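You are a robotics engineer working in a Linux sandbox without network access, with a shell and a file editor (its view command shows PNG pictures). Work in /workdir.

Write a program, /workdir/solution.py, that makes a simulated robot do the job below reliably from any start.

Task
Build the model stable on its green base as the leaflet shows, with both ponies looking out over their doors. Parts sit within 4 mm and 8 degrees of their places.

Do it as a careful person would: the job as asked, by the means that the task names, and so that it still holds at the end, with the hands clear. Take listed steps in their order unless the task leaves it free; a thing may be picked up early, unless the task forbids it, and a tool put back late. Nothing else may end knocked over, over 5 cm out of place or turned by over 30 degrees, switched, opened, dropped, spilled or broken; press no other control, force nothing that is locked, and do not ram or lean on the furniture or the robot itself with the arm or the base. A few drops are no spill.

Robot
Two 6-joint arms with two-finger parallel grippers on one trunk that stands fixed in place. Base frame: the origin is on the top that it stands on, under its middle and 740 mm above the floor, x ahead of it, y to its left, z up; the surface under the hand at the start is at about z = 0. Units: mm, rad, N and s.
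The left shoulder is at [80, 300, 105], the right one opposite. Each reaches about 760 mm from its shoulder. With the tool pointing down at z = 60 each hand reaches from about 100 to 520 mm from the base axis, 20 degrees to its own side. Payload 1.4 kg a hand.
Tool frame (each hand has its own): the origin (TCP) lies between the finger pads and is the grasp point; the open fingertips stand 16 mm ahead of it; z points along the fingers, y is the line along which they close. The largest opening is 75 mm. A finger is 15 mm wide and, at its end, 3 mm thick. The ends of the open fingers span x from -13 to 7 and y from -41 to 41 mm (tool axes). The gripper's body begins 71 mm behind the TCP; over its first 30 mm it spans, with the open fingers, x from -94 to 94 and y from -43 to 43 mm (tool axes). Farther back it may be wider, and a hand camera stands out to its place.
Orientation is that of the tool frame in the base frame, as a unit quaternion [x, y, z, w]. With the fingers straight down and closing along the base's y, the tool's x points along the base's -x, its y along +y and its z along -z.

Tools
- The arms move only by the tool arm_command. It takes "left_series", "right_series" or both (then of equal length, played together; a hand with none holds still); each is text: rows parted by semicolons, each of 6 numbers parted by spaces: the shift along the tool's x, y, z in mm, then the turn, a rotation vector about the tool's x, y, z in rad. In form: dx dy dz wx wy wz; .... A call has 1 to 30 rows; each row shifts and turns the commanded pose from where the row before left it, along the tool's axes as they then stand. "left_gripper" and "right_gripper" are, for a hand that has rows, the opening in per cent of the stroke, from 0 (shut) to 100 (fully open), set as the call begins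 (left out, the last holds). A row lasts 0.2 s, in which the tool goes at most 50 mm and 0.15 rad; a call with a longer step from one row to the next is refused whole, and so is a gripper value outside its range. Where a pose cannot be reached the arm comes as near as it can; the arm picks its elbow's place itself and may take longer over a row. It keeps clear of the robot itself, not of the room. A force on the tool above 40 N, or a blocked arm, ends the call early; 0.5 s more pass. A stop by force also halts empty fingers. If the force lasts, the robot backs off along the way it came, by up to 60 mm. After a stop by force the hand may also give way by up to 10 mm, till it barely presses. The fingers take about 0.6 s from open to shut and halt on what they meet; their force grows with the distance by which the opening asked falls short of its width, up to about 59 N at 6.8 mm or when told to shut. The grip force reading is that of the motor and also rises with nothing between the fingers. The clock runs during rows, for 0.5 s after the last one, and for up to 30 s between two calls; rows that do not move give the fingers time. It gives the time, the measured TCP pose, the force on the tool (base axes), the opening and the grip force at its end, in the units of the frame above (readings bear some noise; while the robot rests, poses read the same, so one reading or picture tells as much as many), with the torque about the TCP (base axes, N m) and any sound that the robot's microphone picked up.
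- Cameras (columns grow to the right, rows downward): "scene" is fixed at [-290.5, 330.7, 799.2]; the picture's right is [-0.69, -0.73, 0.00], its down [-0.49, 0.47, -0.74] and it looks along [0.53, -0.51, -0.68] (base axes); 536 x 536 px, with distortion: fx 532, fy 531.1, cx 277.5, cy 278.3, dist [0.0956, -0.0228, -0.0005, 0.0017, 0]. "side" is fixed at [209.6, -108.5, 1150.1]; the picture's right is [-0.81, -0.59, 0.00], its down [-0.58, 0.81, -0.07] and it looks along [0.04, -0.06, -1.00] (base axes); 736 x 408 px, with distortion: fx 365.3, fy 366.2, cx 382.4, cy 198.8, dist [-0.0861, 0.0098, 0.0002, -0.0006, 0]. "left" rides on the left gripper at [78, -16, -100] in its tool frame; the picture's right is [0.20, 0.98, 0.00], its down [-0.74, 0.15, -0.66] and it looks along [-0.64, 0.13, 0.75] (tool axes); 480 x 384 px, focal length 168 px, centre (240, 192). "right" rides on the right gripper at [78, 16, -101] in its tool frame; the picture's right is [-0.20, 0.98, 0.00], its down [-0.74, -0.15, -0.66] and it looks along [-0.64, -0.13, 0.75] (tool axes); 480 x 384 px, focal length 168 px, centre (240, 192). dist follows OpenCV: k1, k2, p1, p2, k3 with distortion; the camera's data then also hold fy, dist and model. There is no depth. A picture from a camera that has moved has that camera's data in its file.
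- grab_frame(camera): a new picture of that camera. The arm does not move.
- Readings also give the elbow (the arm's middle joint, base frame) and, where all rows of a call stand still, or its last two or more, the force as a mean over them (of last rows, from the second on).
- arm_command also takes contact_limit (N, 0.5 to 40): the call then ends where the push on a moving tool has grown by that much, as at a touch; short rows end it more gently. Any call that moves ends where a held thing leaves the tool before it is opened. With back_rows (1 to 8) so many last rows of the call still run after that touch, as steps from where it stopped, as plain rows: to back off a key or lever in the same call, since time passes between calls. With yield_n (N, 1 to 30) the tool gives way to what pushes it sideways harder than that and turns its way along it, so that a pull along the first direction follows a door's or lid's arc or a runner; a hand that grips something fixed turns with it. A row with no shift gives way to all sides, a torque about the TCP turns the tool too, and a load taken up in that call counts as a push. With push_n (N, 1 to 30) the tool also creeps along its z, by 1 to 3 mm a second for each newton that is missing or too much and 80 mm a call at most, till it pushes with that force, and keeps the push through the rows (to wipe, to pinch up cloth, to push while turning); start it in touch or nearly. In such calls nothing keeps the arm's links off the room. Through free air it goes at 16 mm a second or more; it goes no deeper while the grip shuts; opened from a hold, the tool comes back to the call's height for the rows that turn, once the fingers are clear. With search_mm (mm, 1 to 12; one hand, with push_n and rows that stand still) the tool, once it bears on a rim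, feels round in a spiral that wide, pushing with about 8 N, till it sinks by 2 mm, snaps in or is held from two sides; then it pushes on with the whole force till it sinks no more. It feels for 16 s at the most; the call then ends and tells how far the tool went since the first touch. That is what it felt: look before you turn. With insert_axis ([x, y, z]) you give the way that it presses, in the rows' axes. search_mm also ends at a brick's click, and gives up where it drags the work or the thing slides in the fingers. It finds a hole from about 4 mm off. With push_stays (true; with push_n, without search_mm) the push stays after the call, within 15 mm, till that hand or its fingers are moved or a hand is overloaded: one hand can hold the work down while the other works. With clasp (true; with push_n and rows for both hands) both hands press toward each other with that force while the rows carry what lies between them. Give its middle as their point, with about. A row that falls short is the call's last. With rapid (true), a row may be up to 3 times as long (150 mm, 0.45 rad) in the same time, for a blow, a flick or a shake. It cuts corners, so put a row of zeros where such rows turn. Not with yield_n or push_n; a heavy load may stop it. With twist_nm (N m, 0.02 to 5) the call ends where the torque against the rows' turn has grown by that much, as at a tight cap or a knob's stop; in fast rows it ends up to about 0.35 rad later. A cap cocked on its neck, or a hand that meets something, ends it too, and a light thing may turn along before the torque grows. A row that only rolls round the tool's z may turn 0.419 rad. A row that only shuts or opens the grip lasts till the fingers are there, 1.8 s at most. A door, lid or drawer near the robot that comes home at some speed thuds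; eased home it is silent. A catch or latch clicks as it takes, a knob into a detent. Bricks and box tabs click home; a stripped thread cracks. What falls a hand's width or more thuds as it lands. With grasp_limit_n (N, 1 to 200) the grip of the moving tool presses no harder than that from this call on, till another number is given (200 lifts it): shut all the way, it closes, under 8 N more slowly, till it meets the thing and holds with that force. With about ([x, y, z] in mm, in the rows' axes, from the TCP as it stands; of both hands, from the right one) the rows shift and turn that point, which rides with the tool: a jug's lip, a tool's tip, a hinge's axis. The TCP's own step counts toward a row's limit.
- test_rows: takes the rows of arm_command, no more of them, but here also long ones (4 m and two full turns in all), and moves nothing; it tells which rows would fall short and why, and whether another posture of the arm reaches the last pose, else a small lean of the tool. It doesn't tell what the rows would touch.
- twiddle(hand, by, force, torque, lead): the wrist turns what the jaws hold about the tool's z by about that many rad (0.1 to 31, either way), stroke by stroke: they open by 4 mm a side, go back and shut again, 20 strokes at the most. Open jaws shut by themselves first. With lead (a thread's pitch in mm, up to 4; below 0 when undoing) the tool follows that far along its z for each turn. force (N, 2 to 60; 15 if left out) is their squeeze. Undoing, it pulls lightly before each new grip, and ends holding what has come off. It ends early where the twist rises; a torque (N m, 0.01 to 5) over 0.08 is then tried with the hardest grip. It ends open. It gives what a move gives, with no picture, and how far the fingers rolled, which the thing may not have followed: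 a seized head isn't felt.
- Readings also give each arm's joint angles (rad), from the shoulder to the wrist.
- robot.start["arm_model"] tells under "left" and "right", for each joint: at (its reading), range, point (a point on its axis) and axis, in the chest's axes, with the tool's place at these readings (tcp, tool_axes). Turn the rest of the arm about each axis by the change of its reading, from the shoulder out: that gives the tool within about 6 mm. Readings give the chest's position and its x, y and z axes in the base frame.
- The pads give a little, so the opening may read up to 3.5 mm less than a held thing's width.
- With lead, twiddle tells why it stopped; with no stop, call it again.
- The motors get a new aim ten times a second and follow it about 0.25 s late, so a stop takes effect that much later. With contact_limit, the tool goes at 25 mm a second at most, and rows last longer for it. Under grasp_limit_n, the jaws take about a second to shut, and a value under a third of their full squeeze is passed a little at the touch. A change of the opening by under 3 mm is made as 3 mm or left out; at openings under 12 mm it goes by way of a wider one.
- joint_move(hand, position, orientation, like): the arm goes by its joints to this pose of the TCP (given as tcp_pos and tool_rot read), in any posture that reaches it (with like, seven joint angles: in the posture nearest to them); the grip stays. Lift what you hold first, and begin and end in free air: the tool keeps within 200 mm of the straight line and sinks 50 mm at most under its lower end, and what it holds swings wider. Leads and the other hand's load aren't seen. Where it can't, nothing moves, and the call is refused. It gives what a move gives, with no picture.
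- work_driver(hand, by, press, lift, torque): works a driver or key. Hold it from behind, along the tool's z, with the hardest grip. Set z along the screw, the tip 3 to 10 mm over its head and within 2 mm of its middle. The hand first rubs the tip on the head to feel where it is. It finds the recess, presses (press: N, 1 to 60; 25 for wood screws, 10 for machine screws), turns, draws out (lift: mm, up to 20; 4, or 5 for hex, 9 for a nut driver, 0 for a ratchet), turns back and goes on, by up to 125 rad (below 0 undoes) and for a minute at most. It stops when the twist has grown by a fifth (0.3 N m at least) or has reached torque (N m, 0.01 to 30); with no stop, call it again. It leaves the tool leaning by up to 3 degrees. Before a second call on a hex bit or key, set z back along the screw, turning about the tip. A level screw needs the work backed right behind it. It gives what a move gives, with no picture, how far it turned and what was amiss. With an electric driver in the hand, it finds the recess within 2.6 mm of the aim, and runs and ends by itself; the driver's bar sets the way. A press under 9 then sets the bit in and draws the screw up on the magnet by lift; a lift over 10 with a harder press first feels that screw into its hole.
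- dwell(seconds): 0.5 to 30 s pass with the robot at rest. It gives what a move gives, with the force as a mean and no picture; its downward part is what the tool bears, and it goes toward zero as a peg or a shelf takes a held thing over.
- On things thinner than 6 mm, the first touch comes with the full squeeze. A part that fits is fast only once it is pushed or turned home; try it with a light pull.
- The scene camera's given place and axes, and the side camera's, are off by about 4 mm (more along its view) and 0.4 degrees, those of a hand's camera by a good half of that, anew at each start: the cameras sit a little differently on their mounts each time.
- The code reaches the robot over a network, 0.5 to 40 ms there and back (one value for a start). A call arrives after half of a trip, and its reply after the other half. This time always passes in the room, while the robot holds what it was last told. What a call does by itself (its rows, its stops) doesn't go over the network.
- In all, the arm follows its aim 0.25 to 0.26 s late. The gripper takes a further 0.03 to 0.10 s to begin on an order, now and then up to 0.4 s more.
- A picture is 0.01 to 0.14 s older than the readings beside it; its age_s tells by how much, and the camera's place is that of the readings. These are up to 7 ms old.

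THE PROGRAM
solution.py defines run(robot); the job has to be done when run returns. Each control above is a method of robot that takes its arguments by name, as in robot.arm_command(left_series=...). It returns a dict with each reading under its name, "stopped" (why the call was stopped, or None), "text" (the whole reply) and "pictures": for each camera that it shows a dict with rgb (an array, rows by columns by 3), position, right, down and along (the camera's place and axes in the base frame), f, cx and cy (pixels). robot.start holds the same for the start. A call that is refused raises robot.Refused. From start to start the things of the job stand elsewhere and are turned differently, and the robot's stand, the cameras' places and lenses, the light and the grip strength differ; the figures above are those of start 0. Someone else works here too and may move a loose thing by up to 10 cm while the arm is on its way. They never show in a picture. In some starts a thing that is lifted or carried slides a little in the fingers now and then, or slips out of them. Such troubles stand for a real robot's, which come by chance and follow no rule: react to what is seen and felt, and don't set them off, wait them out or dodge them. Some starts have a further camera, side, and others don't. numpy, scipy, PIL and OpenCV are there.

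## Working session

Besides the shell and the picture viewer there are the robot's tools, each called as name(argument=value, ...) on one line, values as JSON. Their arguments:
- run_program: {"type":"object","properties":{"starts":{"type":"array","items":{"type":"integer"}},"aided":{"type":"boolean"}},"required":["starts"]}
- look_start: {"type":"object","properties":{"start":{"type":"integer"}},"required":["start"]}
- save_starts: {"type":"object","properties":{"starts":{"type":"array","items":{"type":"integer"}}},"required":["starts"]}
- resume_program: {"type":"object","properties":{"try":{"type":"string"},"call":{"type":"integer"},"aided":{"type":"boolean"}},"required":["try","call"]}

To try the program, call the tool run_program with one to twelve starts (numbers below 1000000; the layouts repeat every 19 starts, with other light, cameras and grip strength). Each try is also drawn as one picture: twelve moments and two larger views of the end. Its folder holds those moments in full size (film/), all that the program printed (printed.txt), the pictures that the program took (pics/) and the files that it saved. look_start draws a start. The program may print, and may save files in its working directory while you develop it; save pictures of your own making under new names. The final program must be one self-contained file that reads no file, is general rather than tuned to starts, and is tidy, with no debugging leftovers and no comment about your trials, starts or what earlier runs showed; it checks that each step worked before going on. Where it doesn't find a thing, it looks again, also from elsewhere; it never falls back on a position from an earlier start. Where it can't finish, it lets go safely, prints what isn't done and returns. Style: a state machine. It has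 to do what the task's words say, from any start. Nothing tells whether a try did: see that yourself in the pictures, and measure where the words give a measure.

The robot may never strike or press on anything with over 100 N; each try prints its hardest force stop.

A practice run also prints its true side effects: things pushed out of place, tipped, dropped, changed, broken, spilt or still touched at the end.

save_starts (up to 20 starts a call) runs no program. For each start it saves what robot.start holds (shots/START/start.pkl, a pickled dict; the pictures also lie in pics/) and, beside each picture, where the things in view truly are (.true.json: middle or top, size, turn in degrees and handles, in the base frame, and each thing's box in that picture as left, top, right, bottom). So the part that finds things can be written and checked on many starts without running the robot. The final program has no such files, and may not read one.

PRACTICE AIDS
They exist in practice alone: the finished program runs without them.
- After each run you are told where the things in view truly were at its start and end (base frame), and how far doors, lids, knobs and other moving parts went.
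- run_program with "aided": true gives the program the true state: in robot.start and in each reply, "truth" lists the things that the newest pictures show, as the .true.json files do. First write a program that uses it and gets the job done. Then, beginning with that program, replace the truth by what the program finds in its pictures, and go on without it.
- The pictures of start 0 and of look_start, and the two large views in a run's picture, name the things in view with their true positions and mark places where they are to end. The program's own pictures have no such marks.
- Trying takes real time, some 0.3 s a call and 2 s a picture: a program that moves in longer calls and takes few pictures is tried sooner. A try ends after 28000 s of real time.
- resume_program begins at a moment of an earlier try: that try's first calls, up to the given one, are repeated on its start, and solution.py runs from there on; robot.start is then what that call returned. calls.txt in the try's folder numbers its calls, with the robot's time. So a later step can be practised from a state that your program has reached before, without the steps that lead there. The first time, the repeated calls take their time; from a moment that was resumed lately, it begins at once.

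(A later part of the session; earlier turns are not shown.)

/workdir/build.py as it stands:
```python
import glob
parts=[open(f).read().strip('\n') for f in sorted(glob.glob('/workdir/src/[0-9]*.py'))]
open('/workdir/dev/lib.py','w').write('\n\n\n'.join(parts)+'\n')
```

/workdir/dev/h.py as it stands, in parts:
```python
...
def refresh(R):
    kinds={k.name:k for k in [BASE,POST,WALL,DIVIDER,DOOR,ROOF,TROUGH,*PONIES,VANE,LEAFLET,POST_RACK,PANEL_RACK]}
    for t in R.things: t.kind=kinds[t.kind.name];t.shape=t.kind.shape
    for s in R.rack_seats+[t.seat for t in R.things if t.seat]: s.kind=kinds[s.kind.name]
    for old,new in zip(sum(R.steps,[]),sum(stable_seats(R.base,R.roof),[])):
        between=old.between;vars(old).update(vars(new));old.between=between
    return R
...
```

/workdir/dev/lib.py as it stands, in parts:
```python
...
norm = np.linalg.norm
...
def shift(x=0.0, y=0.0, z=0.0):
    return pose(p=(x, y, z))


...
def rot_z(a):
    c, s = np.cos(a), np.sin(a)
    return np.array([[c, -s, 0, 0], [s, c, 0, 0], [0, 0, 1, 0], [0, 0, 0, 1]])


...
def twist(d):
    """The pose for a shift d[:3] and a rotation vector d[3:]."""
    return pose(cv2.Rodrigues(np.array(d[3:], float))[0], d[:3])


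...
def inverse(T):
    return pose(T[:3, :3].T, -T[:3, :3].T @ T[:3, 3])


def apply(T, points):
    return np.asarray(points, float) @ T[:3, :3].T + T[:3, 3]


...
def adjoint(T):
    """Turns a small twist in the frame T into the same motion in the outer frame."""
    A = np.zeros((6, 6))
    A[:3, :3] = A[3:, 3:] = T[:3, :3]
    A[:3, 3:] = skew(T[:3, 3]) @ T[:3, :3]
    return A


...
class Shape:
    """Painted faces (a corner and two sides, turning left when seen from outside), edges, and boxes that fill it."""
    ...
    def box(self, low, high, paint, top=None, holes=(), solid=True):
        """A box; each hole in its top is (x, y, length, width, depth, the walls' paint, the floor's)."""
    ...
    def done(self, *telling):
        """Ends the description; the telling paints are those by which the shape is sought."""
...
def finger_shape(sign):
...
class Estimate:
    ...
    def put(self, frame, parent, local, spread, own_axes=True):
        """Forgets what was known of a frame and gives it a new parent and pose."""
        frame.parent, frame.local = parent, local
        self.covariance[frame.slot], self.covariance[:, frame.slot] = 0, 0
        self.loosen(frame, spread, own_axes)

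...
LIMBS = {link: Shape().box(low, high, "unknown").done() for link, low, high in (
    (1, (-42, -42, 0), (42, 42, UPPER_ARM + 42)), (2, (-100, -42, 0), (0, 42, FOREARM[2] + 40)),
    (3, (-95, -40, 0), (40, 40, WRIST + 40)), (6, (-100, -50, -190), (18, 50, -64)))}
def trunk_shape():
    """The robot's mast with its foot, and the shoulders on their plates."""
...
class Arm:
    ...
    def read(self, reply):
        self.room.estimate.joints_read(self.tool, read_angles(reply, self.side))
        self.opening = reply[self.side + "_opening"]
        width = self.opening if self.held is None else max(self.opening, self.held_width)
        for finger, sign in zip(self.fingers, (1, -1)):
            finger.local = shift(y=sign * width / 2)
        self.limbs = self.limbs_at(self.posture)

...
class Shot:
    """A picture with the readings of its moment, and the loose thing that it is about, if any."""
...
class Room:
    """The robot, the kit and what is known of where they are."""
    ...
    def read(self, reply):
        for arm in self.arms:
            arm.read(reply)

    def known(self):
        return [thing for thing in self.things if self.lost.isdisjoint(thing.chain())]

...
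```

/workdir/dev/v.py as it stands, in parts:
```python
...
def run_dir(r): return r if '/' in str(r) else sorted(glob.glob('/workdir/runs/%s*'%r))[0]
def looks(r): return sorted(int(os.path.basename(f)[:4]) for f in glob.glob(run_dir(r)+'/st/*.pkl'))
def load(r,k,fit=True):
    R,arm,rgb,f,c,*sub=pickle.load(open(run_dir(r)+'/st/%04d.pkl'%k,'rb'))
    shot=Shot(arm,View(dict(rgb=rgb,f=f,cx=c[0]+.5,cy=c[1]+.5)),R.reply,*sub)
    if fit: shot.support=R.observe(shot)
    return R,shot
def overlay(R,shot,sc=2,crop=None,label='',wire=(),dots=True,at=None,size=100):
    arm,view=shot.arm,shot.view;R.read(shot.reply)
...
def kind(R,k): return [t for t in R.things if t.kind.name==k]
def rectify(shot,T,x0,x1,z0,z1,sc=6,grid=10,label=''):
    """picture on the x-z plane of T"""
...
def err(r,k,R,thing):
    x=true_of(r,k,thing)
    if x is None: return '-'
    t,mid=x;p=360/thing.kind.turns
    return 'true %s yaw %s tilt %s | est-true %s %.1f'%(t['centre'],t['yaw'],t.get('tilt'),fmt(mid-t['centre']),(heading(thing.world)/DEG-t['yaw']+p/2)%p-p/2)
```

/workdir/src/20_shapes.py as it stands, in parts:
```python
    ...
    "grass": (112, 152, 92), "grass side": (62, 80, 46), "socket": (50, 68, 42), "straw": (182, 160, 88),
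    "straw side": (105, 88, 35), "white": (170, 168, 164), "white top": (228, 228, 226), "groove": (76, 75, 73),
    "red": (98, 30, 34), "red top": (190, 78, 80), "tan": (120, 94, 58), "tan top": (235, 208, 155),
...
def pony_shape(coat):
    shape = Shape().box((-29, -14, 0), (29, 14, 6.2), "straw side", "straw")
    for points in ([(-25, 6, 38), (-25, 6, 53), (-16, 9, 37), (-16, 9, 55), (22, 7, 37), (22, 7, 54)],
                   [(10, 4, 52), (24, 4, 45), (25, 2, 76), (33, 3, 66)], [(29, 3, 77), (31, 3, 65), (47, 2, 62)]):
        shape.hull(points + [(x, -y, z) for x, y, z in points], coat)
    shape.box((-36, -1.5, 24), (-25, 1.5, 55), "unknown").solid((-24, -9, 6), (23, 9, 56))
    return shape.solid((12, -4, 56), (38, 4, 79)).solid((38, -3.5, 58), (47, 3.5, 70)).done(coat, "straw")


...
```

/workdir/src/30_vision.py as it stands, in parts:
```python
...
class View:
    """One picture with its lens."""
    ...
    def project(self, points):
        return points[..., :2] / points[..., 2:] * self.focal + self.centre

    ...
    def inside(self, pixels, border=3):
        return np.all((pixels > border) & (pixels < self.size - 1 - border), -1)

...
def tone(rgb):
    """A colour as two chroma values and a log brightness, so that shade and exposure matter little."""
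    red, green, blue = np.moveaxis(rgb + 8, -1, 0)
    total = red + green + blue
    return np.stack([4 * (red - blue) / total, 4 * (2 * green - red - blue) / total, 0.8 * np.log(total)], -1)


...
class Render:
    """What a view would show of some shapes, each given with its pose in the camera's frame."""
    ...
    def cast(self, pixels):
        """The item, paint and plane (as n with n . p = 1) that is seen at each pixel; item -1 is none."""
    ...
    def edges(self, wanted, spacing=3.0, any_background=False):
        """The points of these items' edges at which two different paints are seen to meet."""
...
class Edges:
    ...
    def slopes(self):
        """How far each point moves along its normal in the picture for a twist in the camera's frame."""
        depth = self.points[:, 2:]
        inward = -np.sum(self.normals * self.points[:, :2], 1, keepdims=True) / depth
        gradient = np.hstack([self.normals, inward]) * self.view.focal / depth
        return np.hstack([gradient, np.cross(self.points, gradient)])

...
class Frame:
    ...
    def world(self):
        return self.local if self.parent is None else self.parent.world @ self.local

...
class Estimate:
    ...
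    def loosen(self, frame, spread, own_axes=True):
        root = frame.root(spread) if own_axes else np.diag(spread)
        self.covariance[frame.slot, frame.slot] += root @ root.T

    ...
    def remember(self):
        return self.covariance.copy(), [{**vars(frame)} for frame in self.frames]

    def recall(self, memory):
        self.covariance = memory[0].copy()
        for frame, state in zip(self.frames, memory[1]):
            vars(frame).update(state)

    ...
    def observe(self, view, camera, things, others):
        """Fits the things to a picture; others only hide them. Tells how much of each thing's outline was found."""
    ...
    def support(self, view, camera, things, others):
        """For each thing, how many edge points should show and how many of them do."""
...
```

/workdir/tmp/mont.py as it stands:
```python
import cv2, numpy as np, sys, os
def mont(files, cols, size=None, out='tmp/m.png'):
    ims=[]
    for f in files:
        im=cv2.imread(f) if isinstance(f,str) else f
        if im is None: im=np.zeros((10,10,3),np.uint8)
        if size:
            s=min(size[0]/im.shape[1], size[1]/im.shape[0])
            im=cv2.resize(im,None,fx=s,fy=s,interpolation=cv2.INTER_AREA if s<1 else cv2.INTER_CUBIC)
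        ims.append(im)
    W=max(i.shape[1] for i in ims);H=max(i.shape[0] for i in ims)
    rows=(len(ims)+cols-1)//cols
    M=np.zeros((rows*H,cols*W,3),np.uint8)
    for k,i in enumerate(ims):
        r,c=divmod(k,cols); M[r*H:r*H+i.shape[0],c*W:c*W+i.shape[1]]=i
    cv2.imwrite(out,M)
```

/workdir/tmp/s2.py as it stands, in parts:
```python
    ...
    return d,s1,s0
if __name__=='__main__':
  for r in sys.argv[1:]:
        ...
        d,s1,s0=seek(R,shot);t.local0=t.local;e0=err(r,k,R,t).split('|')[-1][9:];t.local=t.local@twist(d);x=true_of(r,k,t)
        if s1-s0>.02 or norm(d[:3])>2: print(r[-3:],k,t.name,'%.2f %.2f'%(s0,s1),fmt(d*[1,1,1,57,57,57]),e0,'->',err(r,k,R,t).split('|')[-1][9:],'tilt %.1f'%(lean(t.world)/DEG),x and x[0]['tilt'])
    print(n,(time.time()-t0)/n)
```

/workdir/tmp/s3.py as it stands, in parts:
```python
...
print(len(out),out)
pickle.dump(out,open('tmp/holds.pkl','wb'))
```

```bash
cd /workdir; sed -n '/grey pony/,$p' runs/026_start109/log.txt | head -60 | cut -c1-120;  ./r - <<'E'
from v import *
ims=[]
for r,k in (('026_start109',144),('026_start109',109),('026_start102',107),('026_start106',139),('026_start108',177),('026_start107',106)):
    R,shot=load(r,k,True);t=shot.arm.held
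    ims.append(overlay(R,shot,4,at=apply(t.world,(0,0,20)),size=(100,110),label='%s %d'%(r[-3:],k),dots=True))
mont(ims,3)
E
```

```text
126 inspect grey pony 41 32
126 ===== grey pony [55.0 25.0] left True [12.1 -0.0 45.6 179.3 -0.0 -15.7] 1.58
126 > pick
133 take grey pony [-0.1 -1.9 -0.3 0.3 0.0 -0.2]
135 take grey pony [0.2 -1.6 -4.1 0.5 0.0 -0.1]
137 take grey pony [-0.1 0.4 -0.9 0.0 0.1 -0.2]
139 opening 14.7
141 in hand grey pony [0.0 -0.3 0.7 0.8 -0.2 -0.4] 49 24 opening 14.7
141 > place
141 signs [-1.0 1.0]
144 refit grey pony 0.50 0.66
144 hold [16.1 -1.0 43.7 -178.1 0.3 19.3]
146 hover [4.5 4.3 7.6 -3.3] [-12.8 -5.6 -0.4]
148 hover [3.8 4.4 4.6 -3.3] [-12.6 -5.4 -0.2]
150 dip [5.3 4.6 -3.7 -3.4] [-12.1 -5.3 0.0]
152 push [3.1 2.7 -3.6 -1.6] [-12.6 -5.9 -0.2]
154 righted [1.4 0.9 2.4 -1.1] [-0.8 2.3 -0.2]
154 RETRY
154 failed [1.4 0.9 2.4 -1.1] [-0.8 2.3 -0.2]
156 refit grey pony 0.59 0.78
156 hold [17.6 -0.6 41.9 -178.1 0.2 21.3]
158 hover [2.9 3.2 5.1 -2.3] [-12.0 -5.4 -0.3]
160 dip [4.4 3.0 -3.9 -1.8] [-12.3 -5.4 -0.0]
162 push [3.7 2.8 -3.7 -1.4] [-12.8 -6.3 -0.0]
164 righted [1.8 1.3 1.5 -1.4] [-0.8 0.9 -0.1]
164 RETRY
164 failed [1.8 1.3 1.5 -1.4] [-0.8 0.9 -0.1]
166 refit grey pony 0.45 0.66
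166 hold [17.7 0.0 40.4 -178.9 0.1 16.4]
168 hover [6.0 3.1 2.0 -2.2] [-11.7 -5.6 -0.2]
170 hover [4.8 4.4 3.4 -3.5] [-12.2 -5.7 -0.4]
172 dip [2.6 4.8 0.2 -3.7] [-12.6 -5.7 -0.2]
174 push [2.6 4.4 0.3 -2.9] [-13.8 -6.1 -0.0]
176 righted [3.0 4.2 3.2 -4.0] [-1.5 -0.4 0.2]
176 RETRY
176 failed [3.0 4.2 3.2 -4.0] [-1.5 -0.4 0.2]
178 refit grey pony 0.68 0.70
178 hold [17.4 0.1 40.7 -179.1 0.1 15.4]
180 hover [4.2 2.6 5.5 -1.5] [-12.3 -5.5 -0.2]
182 dip [3.8 4.1 -0.2 -2.6] [-12.6 -5.5 0.2]
184 push [3.2 4.1 -0.2 -2.4] [-13.1 -6.0 0.3]
186 righted [4.5 3.3 2.1 -3.2] [-1.4 -0.6 0.1]
186 RETRY
186 failed [4.5 3.3 2.1 -3.2] [-1.4 -0.6 0.1]
188 refit grey pony 0.40 0.68
188 hold [15.6 0.7 40.8 179.4 0.1 -13.8]
190 hover [4.1 4.1 3.1 -2.6] [-12.1 -5.4 0.3]
192 dip [3.8 4.4 -0.2 -3.2] [-12.6 -4.8 0.0]
194 push [2.5 1.1 -0.6 0.1] [-12.7 -6.5 -0.2]
196 righted [2.5 0.3 -0.4 -0.3] [-0.6 -0.4 -0.0]
196 RETRY
196 failed [2.5 0.3 -0.4 -0.3] [-0.6 -0.4 -0.0]
198 refit grey pony 0.65 0.66
198 hold [15.0 0.9 41.5 179.2 0.0 -12.3]
200 hover [2.8 4.0 9.2 -2.5] [-12.3 -4.8 0.4]
202 hover [4.2 3.7 4.4 -2.4] [-12.2 -6.4 0.1]
204 dip [4.5 4.7 -1.1 -3.5] [-12.8 -5.7 -0.1]
206 push [2.9 2.2 -1.4 -0.6] [-12.8 -6.4 0.2]
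208 righted [3.5 1.9 1.5 -2.0] [-0.9 -0.4 -0.1]
208 RETRY
```

View /workdir/tmp/m.png

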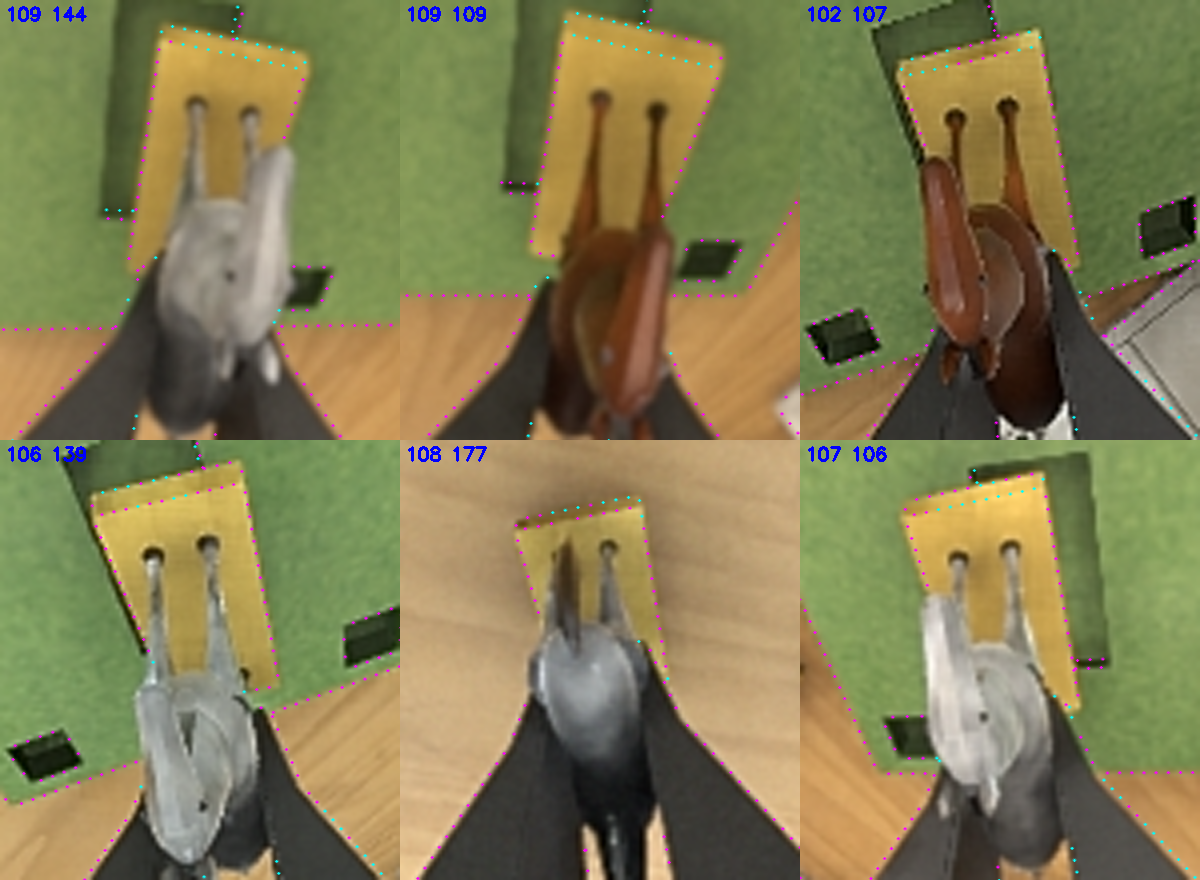

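```bash
cd /workdir; sed -i 's/(29, 14, 6.2), "straw side", "straw")/(29, 14, 6.2), "straw")/; s/^    "straw side": (105, 88, 35), "white"/    "white"/' src/20_shapes.py; python - <<'E'
import re
s=open('/workdir/src/20_shapes.py').read()
print(s[:1100])
E
python build.py; ./r - <<'E'
from v import *
Room.note=lambda *a:0
for r in ['026_start101','026_start102','026_start106','026_start108','026_start109','026_start107']:
    L=[(int(l.split()[0]),l) for l in open(run_dir(r)+'/log.txt') if l[0].isdigit()]
    for k,l in L:
        if 'in hand' in l and 'pony' in l:
            k0=[a for a,b in L if a<k and 'inspect' in b][-1];k1=[a for a,b in L if a>k and ' hold' in b][0]
            o=[]
            for kk in (k0,k-4,k,k1):
                R,shot=load(r,kk,False);t=kind(R,' '.join(l.split()[3:5]))[0]
                s0=R.observe(shot).get(t)
                R,shot=load(r,kk,False)
                # old pickles hold old paint numbers
                for f in R.things: pass
                o.append(s0)
            print(r,k,o)
            break
E
```

```text
# ---------------------------------------------------------------- shapes

PAINTS = {
    "table": (202, 163, 112), "rack": (195, 165, 120), "rack side": (150, 118, 76), "hole": (70, 50, 25),
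    "grass": (112, 152, 92), "grass side": (62, 80, 46), "socket": (50, 68, 42), "straw": (182, 160, 88),
    "white": (170, 168, 164), "white top": (228, 228, 226), "groove": (76, 75, 73),
    "red": (98, 30, 34), "red top": (190, 78, 80), "tan": (120, 94, 58), "tan top": (235, 208, 155),
    "green": (42, 68, 46), "green top": (76, 120, 94), "bars": (55, 50, 48), "slate": (88, 94, 106),
    "water": (105, 165, 220), "zinc": (195, 197, 203), "zinc side": (80, 72, 60), "gold": (150, 110, 25),
    "finger": (56, 56, 57), "paper": (205, 203, 195), "brown coat": (105, 52, 28), "grey coat": (170, 167, 162),
    "unknown": (128, 128, 128),
}
PAINT = {name: index for index, name in enumerate(PAINTS)}
ROUGH = PAINT["brown coat"]  # From this paint on, faces are too inexact to have edges that count.


class Shape:
    """Painted faces (a corner and two sides, turning left when seen from outside), edges,Traceback (most recent call last):
  File "<stdin>", line 11, in <module>
  File "/workdir/dev/lib.py", line 1499, in observe
    support = self.estimate.observe(shot.view, arm.camera, near + arm.fingers, others)
  File "/workdir/dev/lib.py", line 725, in observe
    edges = self.expected_edges(view, camera, things, others)
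  File "/workdir/dev/lib.py", line 742, in expected_edges
    return render.edges(list(range(len(things))))
           ~~~~~~~~~~~~^^^^^^^^^^^^^^^^^^^^^^^^^^
  File "/workdir/dev/lib.py", line 495, in edges
    contrast = TONES[paints[1]] - TONES[paints[0]]
               ~~~~~^^^^^^^^^^^
IndexError: index 28 is out of bounds for axis 0 with size 28
```

```bash
cd /workdir; python - <<'E'
s=open('dev/h.py').read()
s=s.replace("""    return R
def drive""","""    R.table.shape=TABLE_SHAPE;R.trunk.shape=TRUNK_SHAPE
    for a in R.arms:
        for f,sh in zip(a.fingers,FINGER_SHAPES): f.shape=sh
        for L in (a.limbs,a.parked_limbs):
            for f,sh in zip(L,LIMBS.values()): f.shape=sh
    return R
TABLE_SHAPE=Shape().box((-100, -1500, -20), (700, 1500, 0), "table").done();TRUNK_SHAPE=trunk_shape();FINGER_SHAPES=[finger_shape(1),finger_shape(-1)]
def drive""")
open('dev/h.py','w').write(s)
s=open('dev/v.py').read()
s=s.replace("    shot=Shot(arm,View(dict(rgb=rgb,f=f,cx=c[0]+.5,cy=c[1]+.5)),R.reply,*sub)\n","    refresh(R);shot=Shot(arm,View(dict(rgb=rgb,f=f,cx=c[0]+.5,cy=c[1]+.5)),R.reply,*sub)\n")
open('dev/v.py','w').write(s)
E
./r - <<'E'
from v import *
Room.note=lambda *a:0
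for r in ['026_start101','026_start102','026_start106','026_start108','026_start109','026_start107','026_start111']:
    L=[(int(l.split()[0]),l) for l in open(run_dir(r)+'/log.txt') if l[0].isdigit()]
    for k,l in L:
        if 'in hand' in l and 'pony' in l:
            k0=[a for a,b in L if a<k and 'inspect' in b][-1];k1=[a for a,b in L if a>k and ' hold' in b][0]
            o=[]
            for kk in (k0,k-4,k,k1):
                R,shot=load(r,kk,False);t=kind(R,' '.join(l.split()[3:5]))[0]
                o.append(tuple(map(int,R.observe(shot).get(t))))
            print(r,k,o,l.split(']')[1].split()[:2])
E
```

```text
026_start101 113 [(22, 21), (39, 32), (37, 29), (37, 29)] ['48', '32']
026_start101 139 [(23, 19), (39, 39), (38, 31), (38, 37)] ['49', '40']
026_start101 182 [(20, 19), (48, 41), (47, 43), (47, 21)] ['59', '44']
026_start102 103 [(22, 22), (37, 37), (36, 36), (37, 37)] ['47', '37']
026_start102 139 [(24, 22), (31, 31), (29, 24), (29, 27)] ['36', '32']
026_start106 104 [(22, 20), (37, 35), (36, 25), (36, 29)] ['47', '32']
026_start106 136 [(21, 19), (44, 36), (45, 41), (45, 43)] ['57', '45']
026_start108 103 [(23, 22), (35, 32), (34, 27), (34, 29)] ['42', '27']
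026_start108 129 [(26, 22), (37, 36), (36, 32), (36, 36)] ['47', '31']
026_start108 174 [(27, 27), (35, 34), (32, 28), (32, 24)] ['40', '32']
026_start108 200 [(24, 22), (37, 36), (36, 33), (36, 36)] ['47', '34']
026_start109 105 [(21, 18), (46, 28), (46, 30), (46, 46)] ['58', '26']
026_start109 141 [(24, 15), (38, 31), (38, 27), (38, 38)] ['49', '24']
026_start107 103 [(23, 22), (37, 31), (36, 30), (36, 35)] ['47', '28']
026_start107 135 [(27, 27), (39, 35), (37, 23), (37, 34)] ['47', '34']
026_start107 162 [(24, 22), (37, 34), (36, 32), (36, 36)] ['47', '25']
026_start111 103 [(19, 16), (39, 39), (37, 32), (37, 36)] ['48', '38']
```

```bash
cd /workdir; cat > tmp/s4.py <<'E'
from v import *
Room.note=lambda *a:0
P=dict(sim=.6,pw=.5,prior=.002,edge=.25,floor=.3)
def outline(view,shape,seen,others):
    render=Render(view,[(shape,seen)]+others);e=render.edges([0],1.5,any_background=True)
    px=view.project(e.points);e.paints=np.array([render.cast(px+s*e.normals)[1] for s in(-.3,.3)]);return e
def match2(view,shape,seen,others,root,random):
    tones=tone(view.rgb)
    def shown(edges,twists,blur):
        own=apply(inverse(seen),edges.points)
        moved=own@Rotation.from_rotvec(twists[:,3:]).as_matrix().transpose(0,2,1)+twists[:,None,:3]
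        pixels=view.project(apply(seen,moved))
        sides=np.array([cv2.remap(tones,(pixels+step*edges.normals).astype(np.float32),None,cv2.INTER_LINEAR,borderMode=cv2.BORDER_REPLICATE) for step in(-blur,blur)])
        miss=np.sum(((sides-TONES[edges.paints][:,None])*(1,1,.6))**2,-1)*(edges.paints<ROUGH)[:,None]
        return np.tanh(norm(sides[1]-sides[0],axis=2)/(P['edge']*blur))/np.prod(1+miss/P['sim']**2,0)
    def climb(best,widths):
        T=seen@twist(root@best);edges=outline(view,shape,T,others)
        if len(edges.item)<10: return best,0.
        w=(P['floor']+norm(edges.slopes()@adjoint(T)@root,axis=1))**P['pw']
        edges.points=apply(seen@inverse(T),edges.points)
        best=best[None]
        for width in widths:
            tries=np.vstack([best,best[random.integers(len(best),size=400)]+width*random.normal(size=(400,3))*random.random((400,1))])
            scores=shown(edges,tries@root.T,.8+.6*width)@w/w.sum()-P['prior']*np.sum(tries**2,1)
            best=tries[np.argsort(-scores)[:10]]
        return best[0],scores.max()
    start=np.zeros(3)
    best,_=climb(start,(2.5,1.5,.8,.4,.2))
    best,_=climb(best,(.8,.4,.2,.1))
    best,score=climb(best,(.1,.05))
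    return root@best,score,climb(start,(.1,.05))[1]
def seek(R,shot):
    arm=shot.arm;t=arm.held;back=inverse(arm.camera.world)
    root=adjoint(inverse(t.local))[:,[0,2,4]]*(3,3,.05)
    return match2(shot.view,t.shape,back@t.world,[(f.shape,back@f.world) for f in arm.fingers],root,R.estimate.random)
def footerr(t,A,B):
    h=t.kind.foot.half;p=np.array([[h[0],h[1],0],[-h[0],-h[1],0]]);return norm(apply(A,p)-apply(B,p),axis=1).max()
def polish(R,shot,t):
    arm=shot.arm;R.estimate.loosen(t,(1.5,.1,1.5,.003,.03,.003),False)
    return R.estimate.observe(shot.view,arm.camera,[t]+arm.fingers,[R.table]+[x for x in R.known() if x is not t])[t]
S=[]
def init():
  for r,k,n in pickle.load(open('tmp/holds.pkl','rb')):
    if (r[-3:],k) in (('101',512),('101',185)): continue
    R,shot=load(r,k,True);t=shot.arm.held;S.append((r,k,R,shot,t,R.estimate.remember()))
def test(N=4,verbose=True):
    rng=np.random.default_rng(0);res={}
    for r,k,R,shot,t,mem in S:
        for i in range(N+1):
            R.estimate.recall(mem);ref=t.local.copy()
            if i:
                a=rng.uniform(0,6.3);m=rng.uniform(3,10);t.local=inverse(twist([m*np.cos(a)*.6,0,m*np.sin(a),0,rng.uniform(-5,5)*DEG,0]))@ref
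            e0=footerr(t,ref,t.local)
            d,s1,s0=seek(R,shot);t.local=t.local@twist(d);e1=footerr(t,ref,t.local)
            res.setdefault(t.name.split()[-1],[]).append((i>0,e0,e1,s0,s1,int(r[-1]),k))
    for n,a in res.items():
        a=np.array(a);u=a[a[:,0]==0];s=a[a[:,0]==1]
        print('%8s unslid: err %s gain %s score %s| slid err %s gain %s'%(n,np.percentile(u[:,2],[50,100]),np.round(np.percentile(100*(u[:,4]-u[:,3]),[50,100])),np.round(np.percentile(100*u[:,3],[0,50])),np.percentile(s[:,2],[50,80,95,100]),np.round(np.percentile(100*(s[:,4]-s[:,3]),[0,10,50]))))
    return res
if __name__=='__main__':
    init();t0=time.time();test();print(time.time()-t0)
    for k,v in (('pw',1),('sim',1.5),('edge',.5)):
        o=P[k];P[k]=v;print(k,v);test();P[k]=o
E
./r tmp/s4.py
```

```text
  trough unslid: err [2.  3.7] gain [1. 2.] score [45. 48.]| slid err [2.3 3.  3.6 4. ] gain [ 2.  8. 22.]
    pony unslid: err [2.4 4.2] gain [ 2. 14.] score [64. 90.]| slid err [3.  4.2 5.2 7.6] gain [ 1.  3. 16.]
    post unslid: err [0.7 4.1] gain [ 0. 11.] score [67. 78.]| slid err [0.8 2.8 4.1 4.6] gain [ 3.  7. 16.]
 divider unslid: err [1.1 1.7] gain [0. 1.] score [52. 54.]| slid err [1.  1.8 1.9 1.9] gain [ 4.  6. 14.]
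    wall unslid: err [4.8 9.3] gain [ 4. 11.] score [19. 23.]| slid err [ 4.6  7.1  8.9 10.1] gain [ 0.  4. 12.]
    door unslid: err [2.4 2.9] gain [1. 2.] score [50. 53.]| slid err [2.7 3.4 3.8 4.6] gain [-0.  2.  6.]
    roof unslid: err [1.7 1.9] gain [1. 1.] score [67. 75.]| slid err [1.8 1.9 2.2 2.4] gain [ 3. 31. 43.]
    vane unslid: err [1.2 1.8] gain [-1.  0.] score [40. 49.]| slid err [1.6 3.7 5.4 5.9] gain [0. 1. 5.]
36.66950058937073
pw 1
  trough unslid: err [2.3 4.3] gain [1. 3.] score [45. 48.]| slid err [2.5 3.7 4.2 4.4] gain [ 2.  8. 28.]
    pony unslid: err [2.7 4. ] gain [ 2. 20.] score [61. 91.]| slid err [3.  4.  5.  7.7] gain [ 1.  3. 23.]
    post unslid: err [0.8 4.2] gain [ 1. 20.] score [57. 75.]| slid err [0.8 2.8 4.2 4.8] gain [ 5. 10. 22.]
 divider unslid: err [1.1 1.6] gain [0. 1.] score [49. 51.]| slid err [1.1 1.6 1.7 1.7] gain [ 6.  8. 17.]
    wall unslid: err [4.7 8.7] gain [ 4. 13.] score [17. 25.]| slid err [ 4.7  6.8  9.9 11.8] gain [ 0.  3. 16.]
    door unslid: err [2.8 3.2] gain [1. 4.] score [48. 51.]| slid err [2.8 3.2 3.6 3.9] gain [-0.  3.  7.]
    roof unslid: err [1.7 1.7] gain [1. 2.] score [67. 76.]| slid err [1.8 2.7 4.7 6.2] gain [ 3. 28. 45.]
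    vane unslid: err [1.7 2.5] gain [-2.  0.] score [40. 49.]| slid err [1.5 3.5 5.4 5.9] gain [1. 1. 5.]
sim 1.5
  trough unslid: err [1.3 2.6] gain [0. 1.] score [77. 81.]| slid err [1.7 2.  2.6 2.7] gain [ 3. 10. 28.]
    pony unslid: err [2.8 4.4] gain [1. 6.] score [71. 94.]| slid err [3.3 4.3 5.8 7.9] gain [ 1.  2. 11.]
    post unslid: err [0.9 4.2] gain [ 0. 12.] score [80. 89.]| slid err [1.  2.7 4.1 4.2] gain [ 2.  8. 17.]
 divider unslid: err [1.1 1.6] gain [0. 0.] score [75. 78.]| slid err [1.  1.5 1.5 1.6] gain [ 7.  9. 18.]
    wall unslid: err [3.3 6.3] gain [ 3. 15.] score [50. 62.]| slid err [3.4 4.5 6.5 7. ] gain [ 2. 11. 21.]
    door unslid: err [2.2 2.7] gain [0. 1.] score [78. 80.]| slid err [2.2 2.6 3.2 4.1] gain [2. 3. 6.]
    roof unslid: err [1.1 1.3] gain [0. 0.] score [84. 89.]| slid err [1.3 1.6 2.3 3.1] gain [ 3. 34. 51.]
    vane unslid: err [1.1 1.2] gain [-1.  1.] score [79. 84.]| slid err [1.5 3.3 3.5 3.5] gain [1. 3. 9.]
edge 0.5
  trough unslid: err [1.5 3.1] gain [0. 1.] score [35. 37.]| slid err [1.8 2.1 3.  3.3] gain [ 3.  7. 18.]
    pony unslid: err [2.9 5. ] gain [ 3. 15.] score [41. 70.]| slid err [3.1 4.6 5.7 7.1] gain [ 2.  3. 16.]
    post unslid: err [0.9 4.1] gain [ 1. 10.] score [59. 66.]| slid err [1.  2.7 4.  4.5] gain [ 6.  8. 18.]
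 divider unslid: err [0.8 1.3] gain [0. 0.] score [38. 41.]| slid err [0.8 1.2 1.3 1.4] gain [ 4.  7. 12.]
    wall unslid: err [3.3 6.7] gain [3. 9.] score [17. 22.]| slid err [3.3 5.9 6.8 9.5] gain [ 2.  5. 13.]
    door unslid: err [2.3 3.1] gain [1. 1.] score [41. 44.]| slid err [2.7 4.1 4.5 4.7] gain [-0.  2.  5.]
    roof unslid: err [1.4 1.6] gain [1. 1.] score [49. 60.]| slid err [1.3 1.4 1.7 1.9] gain [ 1. 28. 35.]
    vane unslid: err [1.4 2.4] gain [-2.  0.] score [36. 44.]| slid err [1.6 3.1 4.3 4.6] gain [2. 3. 5.]
```

```bash
cd /workdir; ./r - <<'E'
from v import *
ims=[]
for r,k in (('026_start102',479),('026_start106',504),('026_start108',497),('026_start108',582)):
    R,shot=load(r,k,True);t=shot.arm.held
    ims.append(overlay(R,shot,4,(195,30,80,240),'%s %d'%(r[-3:],k),dots=True))
    print(err(r,k,R,t))
    print(shot.view.rgb[150,205:260:3].astype(int).tolist())
mont(ims,4)
E
```

```text
true [496.0, -251.0, 189.0] yaw 63.0 tilt 4 | est-true [1.9 0.4 0.8] 0.3
[[175, 170, 158], [170, 166, 153], [174, 170, 157], [141, 111, 100], [122, 43, 33], [120, 41, 32], [113, 38, 28], [142, 68, 62], [139, 68, 62], [136, 69, 63], [144, 72, 66], [142, 72, 66], [137, 70, 64], [216, 195, 182], [182, 176, 161], [185, 178, 164], [185, 179, 164], [188, 180, 166], [186, 179, 164]]
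true [387.0, -162.0, 186.0] yaw -36.0 tilt 4 | est-true [0.5 -1.8 0.3] -0.3
[[178, 143, 90], [172, 137, 85], [171, 135, 84], [167, 131, 77], [182, 147, 91], [121, 57, 31], [139, 53, 43], [135, 54, 44], [131, 58, 49], [116, 60, 52], [119, 64, 54], [118, 65, 55], [118, 66, 58], [255, 255, 255], [176, 177, 167], [134, 139, 130], [57, 68, 46], [63, 74, 52], [49, 54, 45]]
true [431.0, -221.0, 186.0] yaw -45.0 tilt 4 | est-true [2.2 -1.9 -0.2] -0.6
[[125, 100, 67], [118, 91, 60], [125, 96, 62], [137, 108, 71], [135, 107, 68], [147, 114, 79], [104, 44, 33], [111, 43, 39], [105, 40, 36], [114, 57, 55], [117, 62, 59], [116, 64, 63], [112, 62, 59], [97, 84, 81], [195, 199, 200], [191, 196, 191], [193, 195, 191], [50, 55, 56], [51, 57, 58]]
true [354.0, -380.0, 192.0] yaw 44.0 tilt 4 | est-true [1.3 -1.0 -3.7] -0.4
[[176, 140, 93], [179, 144, 96], [164, 130, 84], [169, 136, 91], [167, 134, 91], [159, 125, 83], [130, 51, 35], [146, 55, 46], [149, 56, 47], [191, 101, 101], [198, 106, 107], [193, 103, 105], [189, 108, 110], [125, 106, 107], [114, 119, 121], [229, 237, 241], [138, 130, 116], [141, 120, 83], [170, 148, 102]]
```

View /workdir/tmp/m.png

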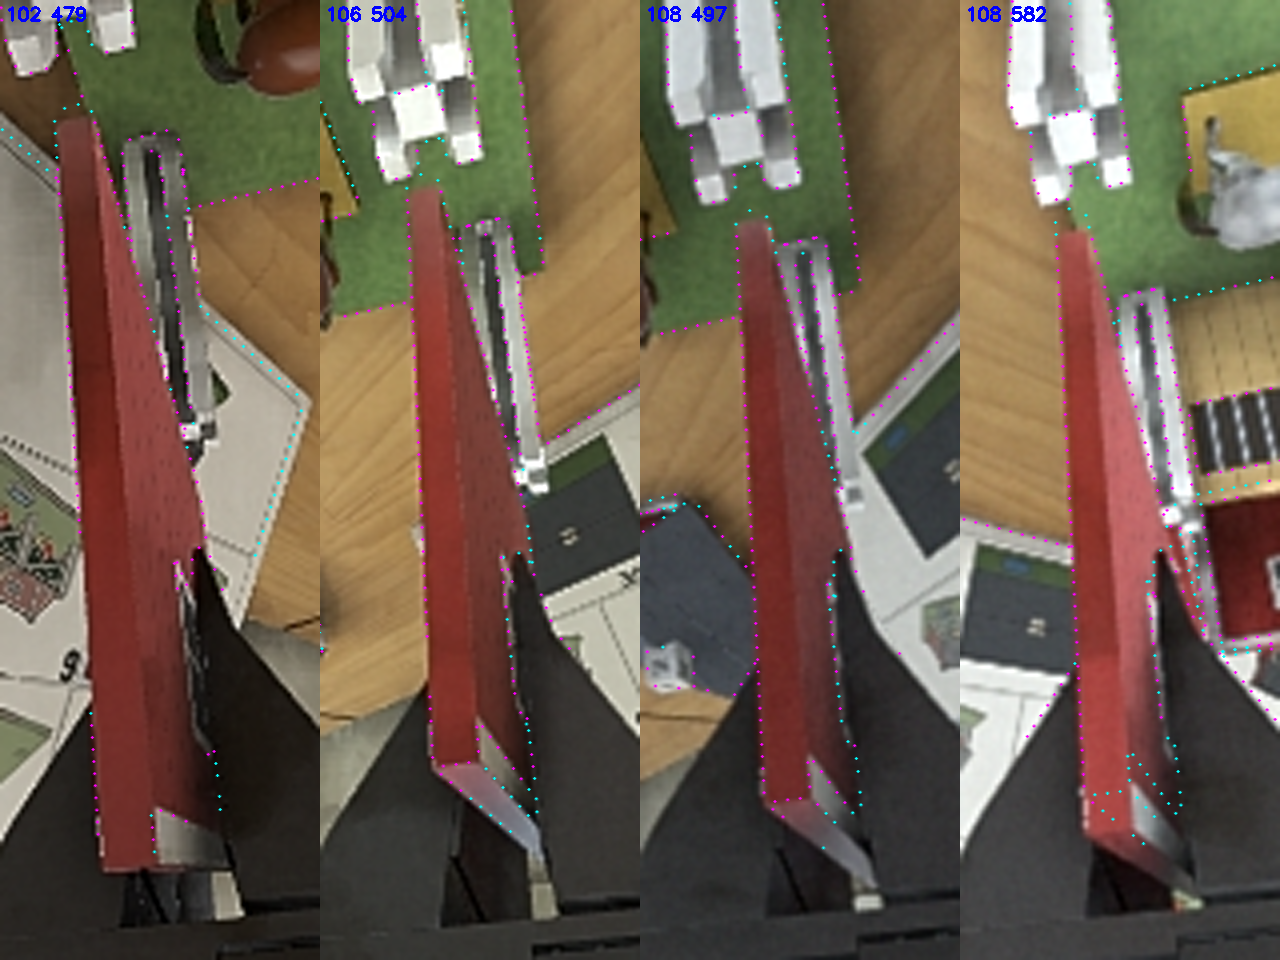

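```bash
cd /workdir; ./r - <<'E'
from v import *
ims=[]
for r,k in (('026_start102',442),('026_start106',465),('026_start108',458),('026_start106',739),('026_start108',667),('026_start108',712),('026_start106',546),('026_start108',542)):
    R,shot=load(r,k,True);t=shot.arm.held
    p=min([(50,0,0),(-50,0,0)],key=lambda p:norm(apply(t.world,p)-shot.arm.camera.world[:3,3]))
    ims.append(overlay(R,shot,8,at=apply(t.world,p),size=(36,50),label='%s %d'%(r[-3:],k),dots=False,wire=[t]))
    print(err(r,k,R,t))
mont(ims,4)
E
```

```text
true [424.0, -270.0, 187.0] yaw -27.0 tilt 4 | est-true [1.9 -1.0 0.7] 0.5
true [321.0, -251.0, 187.0] yaw -37.0 tilt 4 | est-true [1.3 -1.9 1.1] 0.3
true [353.0, -299.0, 183.0] yaw -46.0 tilt 3 | est-true [1.4 -1.9 1.1] 0.3
true [313.0, -177.0, 163.0] yaw 54.0 tilt 4 | est-true [0.6 -1.8 -0.1] -0.1
true [357.0, -223.0, 167.0] yaw 44.0 tilt 4 | est-true [2.0 -0.2 -0.2] 0.0
true [278.0, -300.0, 164.0] yaw 44.0 tilt 4 | est-true [0.5 0.1 0.7] -0.1
true [403.0, -238.0, 187.0] yaw 54.0 tilt 3 | est-true [-0.7 -1.6 -0.8] -0.5
true [431.0, -304.0, 186.0] yaw 44.0 tilt 4 | est-true [1.3 -1.0 0.4] -0.6
```

View /workdir/tmp/m.png

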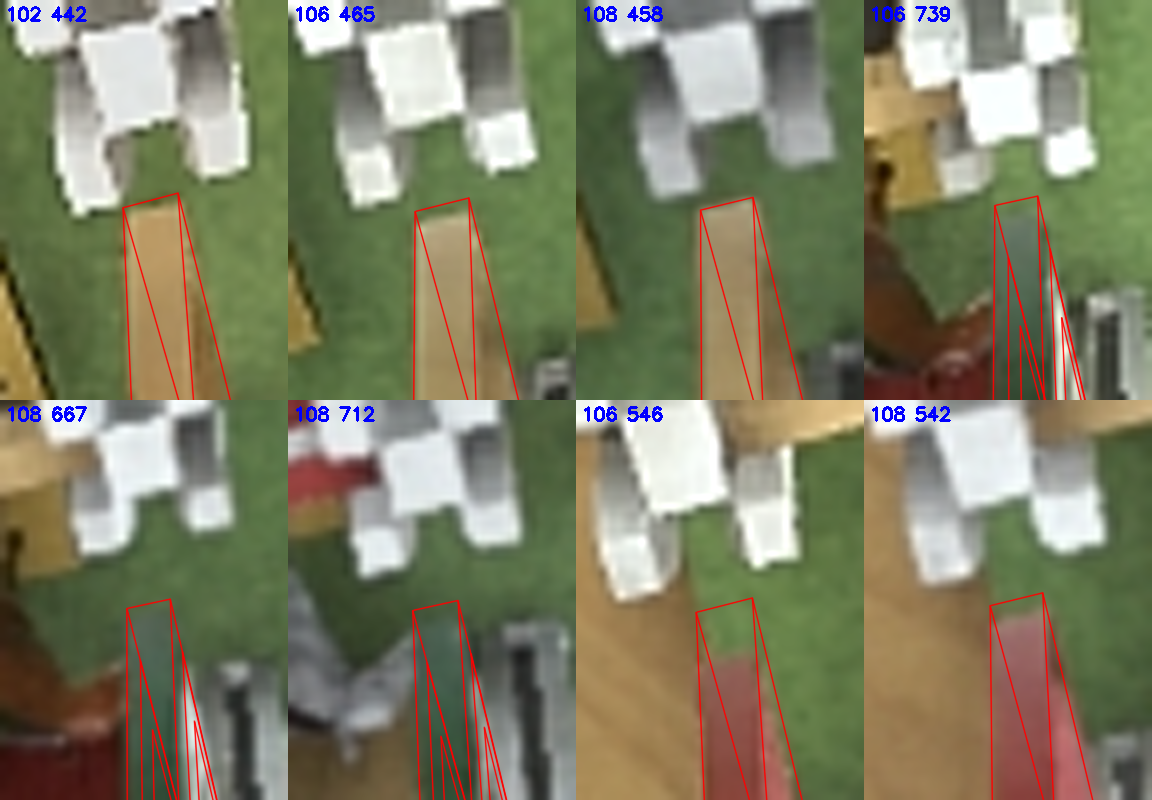

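```bash
cd /workdir; grep -h "left wall\|left door\|left divider" runs/026_start106/log.txt runs/026_start108/log.txt; ./r - <<'E'
from v import *
ims=[];c=[]
r='026_start106'
for k in looks(r):
    if k<460 or k>800: continue
    R,shot=load(r,k,False);cam=shot.arm.camera.world
    for t in R.things:
        if t.name in('wall','door') and t.seat:
            p=apply(inverse(t.world),cam[:3,3]);d=p-(0,0,80 if t.name=='wall' else 30);px=shot.view.project(apply(inverse(cam)@t.world,[(0,0,90),(-45,0,90),(45,0,90),(0,0,40)]))
            if shot.view.inside(px).all() and apply(inverse(cam)@t.world,(0,0,70))[2]>20: c.append((abs(d[1])/norm(d)**2,k,R.things.index(t),t.name,np.sign(p[1])))
c.sort(reverse=True)
sel=[];
for x in c:
    if all(abs(x[1]-y[1])>25 or x[2]!=y[2] for y in sel) and sum(y[3]==x[3] for y in sel)<(4 if x[3]=='wall' else 2): sel.append(x)
for _,k,i,n,s in sel:
    R,shot=load(r,k,True);t=R.things[i]
    ims.append(rectify(shot,t.world@rot_z(np.pi*(s>0))@shift(y=-2.5),-56,56,0,106,4,10,'%d'%k))
mont(ims,3)
E
```

```text
483 left divider [-0.0 -0.0 0.0 -0.2 -0.0 -0.2] 46 29
524 left wall [0.1 0.1 0.4 0.3 -0.0 0.1] 74 50
568 left wall [-0.1 -0.2 0.2 -0.5 0.0 -0.0] 74 55
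602 left wall [0.3 -0.2 0.0 0.2 0.4 0.0] 105 80
645 left wall [-0.0 0.2 0.1 -0.3 0.0 -0.0] 38 28
678 left wall [0.0 0.0 0.0 -0.0 0.0 0.0] 81 11
721 left wall [0.1 0.0 0.2 -0.1 0.0 0.2] 64 39
757 left door [0.0 0.5 0.1 -0.6 0.0 -0.2] 11 10
802 left door [-0.0 0.0 0.0 -0.1 0.0 -0.0] 15 10
476 left divider [-0.1 -0.2 -0.1 -0.1 -0.0 -0.3] 61 51
521 left wall [0.1 0.0 0.1 0.1 -0.0 0.2] 90 60
560 left wall [0.0 -0.1 -0.0 0.1 0.0 0.0] 35 26
602 left wall [0.0 0.1 -0.0 0.0 -0.0 0.0] 57 27
650 left wall [-0.0 0.1 0.0 -0.2 0.0 0.2] 75 42
693 left door [0.0 0.0 0.0 0.0 -0.0 0.0] 15 6
```

View /workdir/tmp/m.png

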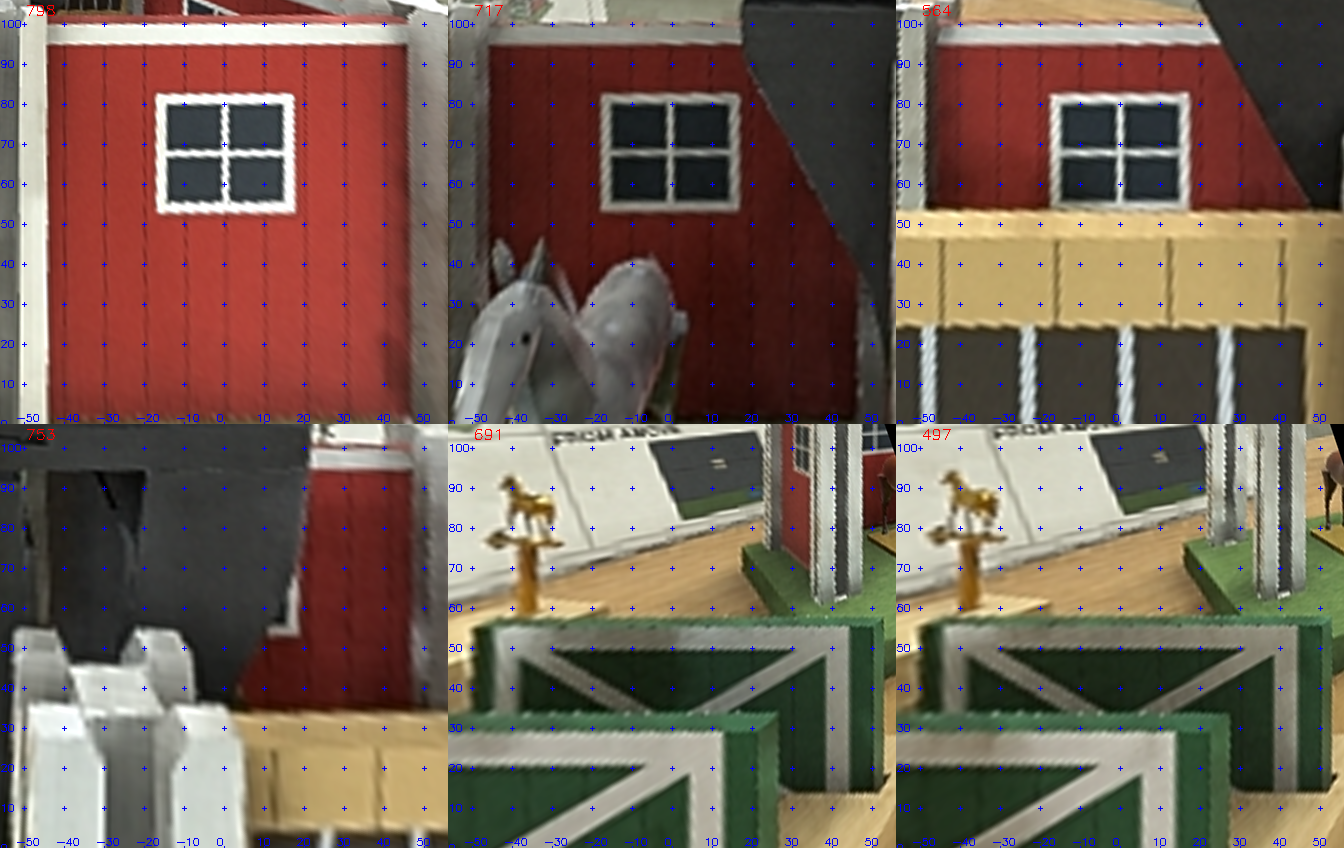

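```bash
cd /workdir; sed -i 's/"red": (98, 30, 34)/"red": (118, 45, 40)/' src/20_shapes.py; python build.py; cat > tmp/s5.py <<'E'
from s4 import *
import s4
P.update(sim=1.5,edge=.4,pw=.7)
init();ims=[]
for r,k,R,shot,t,mem in S:
    if t.name not in('wall','door'): continue
    R.estimate.recall(mem);ref=t.local.copy();e0=err(r,k,R,t).split('|')[-1][9:];sup0=shot.support[t]
    d,s1,s0=seek(R,shot);t.local=t.local@twist(d);e1=err(r,k,R,t).split('|')[-1][9:];mid=t.local.copy()
    R.estimate.put(t,t.parent,t.local,(.7,.3,.7,.01,.012,.01),False);sup=R.observe(shot)[t]
    print(r[-3:],k,t.name,'%.2f %.2f'%(s0,s1),fmt(d*[1,1,1,57,57,57]),e0,e1,err(r,k,R,t).split('|')[-1][9:],'%.1f'%footerr(t,mid,t.local),*sup0,*sup)
    p=min([(50,0,0),(-50,0,0)],key=lambda p:norm(apply(t.world,p)-shot.arm.camera.world[:3,3]))
    ims.append(overlay(R,shot,5,at=apply(t.world,p),size=(36,50),label='%s %d'%(r[-3:],k),dots=False,wire=[t]))
mont(ims,7)
E
./r tmp/s5.py
```

```text
102 479 wall 0.75 0.76 [1.8 -0.0 0.4 -0.0 -0.6 0.0]  [1.9 0.4 0.8] 0.3  [2.4 1.5 1.3] 0.3  [2.2 0.9 1.3] 0.3 0.8 100 88 98 88
102 521 wall 0.71 0.72 [1.0 -0.0 0.1 -0.0 -0.0 -0.0]  [1.7 -0.7 0.2] 0.1  [2.5 -1.1 0.4] 0.1  [2.4 -1.1 0.4] 0.1 0.4 104 86 103 93
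102 561 wall 0.71 0.71 [0.9 0.0 -0.1 0.0 -0.2 0.0]  [1.9 0.5 -0.2] -1.1  [2.5 0.7 -0.4] -1.1  [2.7 0.4 0.0] -0.9 1.1 130 96 127 109
106 504 wall 0.67 0.69 [2.9 0.0 0.9 0.0 -1.5 -0.0]  [0.5 -1.8 0.3] -0.3  [1.7 -2.7 1.3] -0.3  [1.3 -2.5 1.4] -0.0 0.9 122 99 118 96
106 546 wall 0.66 0.67 [3.1 0.0 1.2 0.0 -1.4 0.0]  [-0.6 -1.6 -0.7] -0.5  [0.5 -0.0 0.4] -0.5  [0.3 -0.6 0.3] -0.3 0.9 129 102 128 110
106 588 wall 0.70 0.70 [1.6 -0.0 0.2 -0.0 -0.7 -0.0]  [-0.8 -1.0 -0.2] -0.0  [0.2 -0.9 -0.1] -0.0  [-0.3 -1.1 -0.0] -0.2 0.8 131 121 131 121
106 664 wall 0.64 0.65 [2.2 -0.0 0.2 -0.0 -0.7 -0.0]  [-2.4 -1.7 -0.8] 0.5  [-0.8 -1.5 -0.7] 0.4  [-1.3 -1.1 -0.2] 0.4 1.4 130 82 125 109
106 739 door 0.73 0.74 [1.8 -0.0 -0.2 -0.0 -0.8 0.0]  [0.6 -1.8 -0.1] -0.1  [1.4 -0.7 -0.2] -0.1  [1.3 -0.9 -0.2] -0.1 0.3 38 25 37 24
106 780 door 0.76 0.77 [1.1 0.0 0.9 0.0 -1.0 0.0]  [0.5 -1.4 -0.2] -0.0  [0.9 -1.0 0.7] -0.0  [0.9 -1.0 0.6] 0.1 0.1 43 36 38 32
108 497 wall 0.66 0.68 [2.4 0.0 1.0 0.0 -1.3 -0.0]  [2.2 -1.9 -0.2] -0.6  [3.0 -2.7 0.9] -0.6  [2.7 -2.4 0.7] -0.4 1.0 110 91 109 94
108 542 wall 0.62 0.64 [2.4 0.0 0.5 0.0 -0.9 -0.0]  [1.3 -1.0 0.4] -0.6  [2.5 0.1 1.1] -0.6  [2.1 -0.4 0.8] -0.3 0.8 119 103 119 105
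108 582 wall 0.51 0.69 [1.7 -0.0 4.8 0.0 -0.9 -0.0]  [1.4 -0.9 -3.6] -0.4  [2.3 -0.1 1.1] -0.4  [2.0 -0.4 0.9] -0.3 0.7 113 81 102 93
108 624 wall 0.68 0.70 [2.4 0.0 0.6 0.0 -1.0 -0.0]  [1.9 -0.9 -0.0] 0.3  [2.9 -2.0 0.4] 0.3  [2.5 -1.7 0.2] 0.5 1.0 108 94 106 94
108 667 door 0.69 0.69 [0.9 -0.0 -0.4 -0.0 -0.4 0.0]  [2.0 -0.2 -0.2] 0.0  [2.5 0.3 -0.5] 0.0  [2.4 0.4 -0.5] 0.2 0.2 44 31 43 31
108 712 door 0.68 0.68 [1.6 0.0 0.9 -0.0 -1.4 0.0]  [0.5 0.1 0.6] -0.2  [1.1 0.6 1.6] -0.1  [1.1 0.3 1.5] 0.0 0.4 38 21 34 19
```

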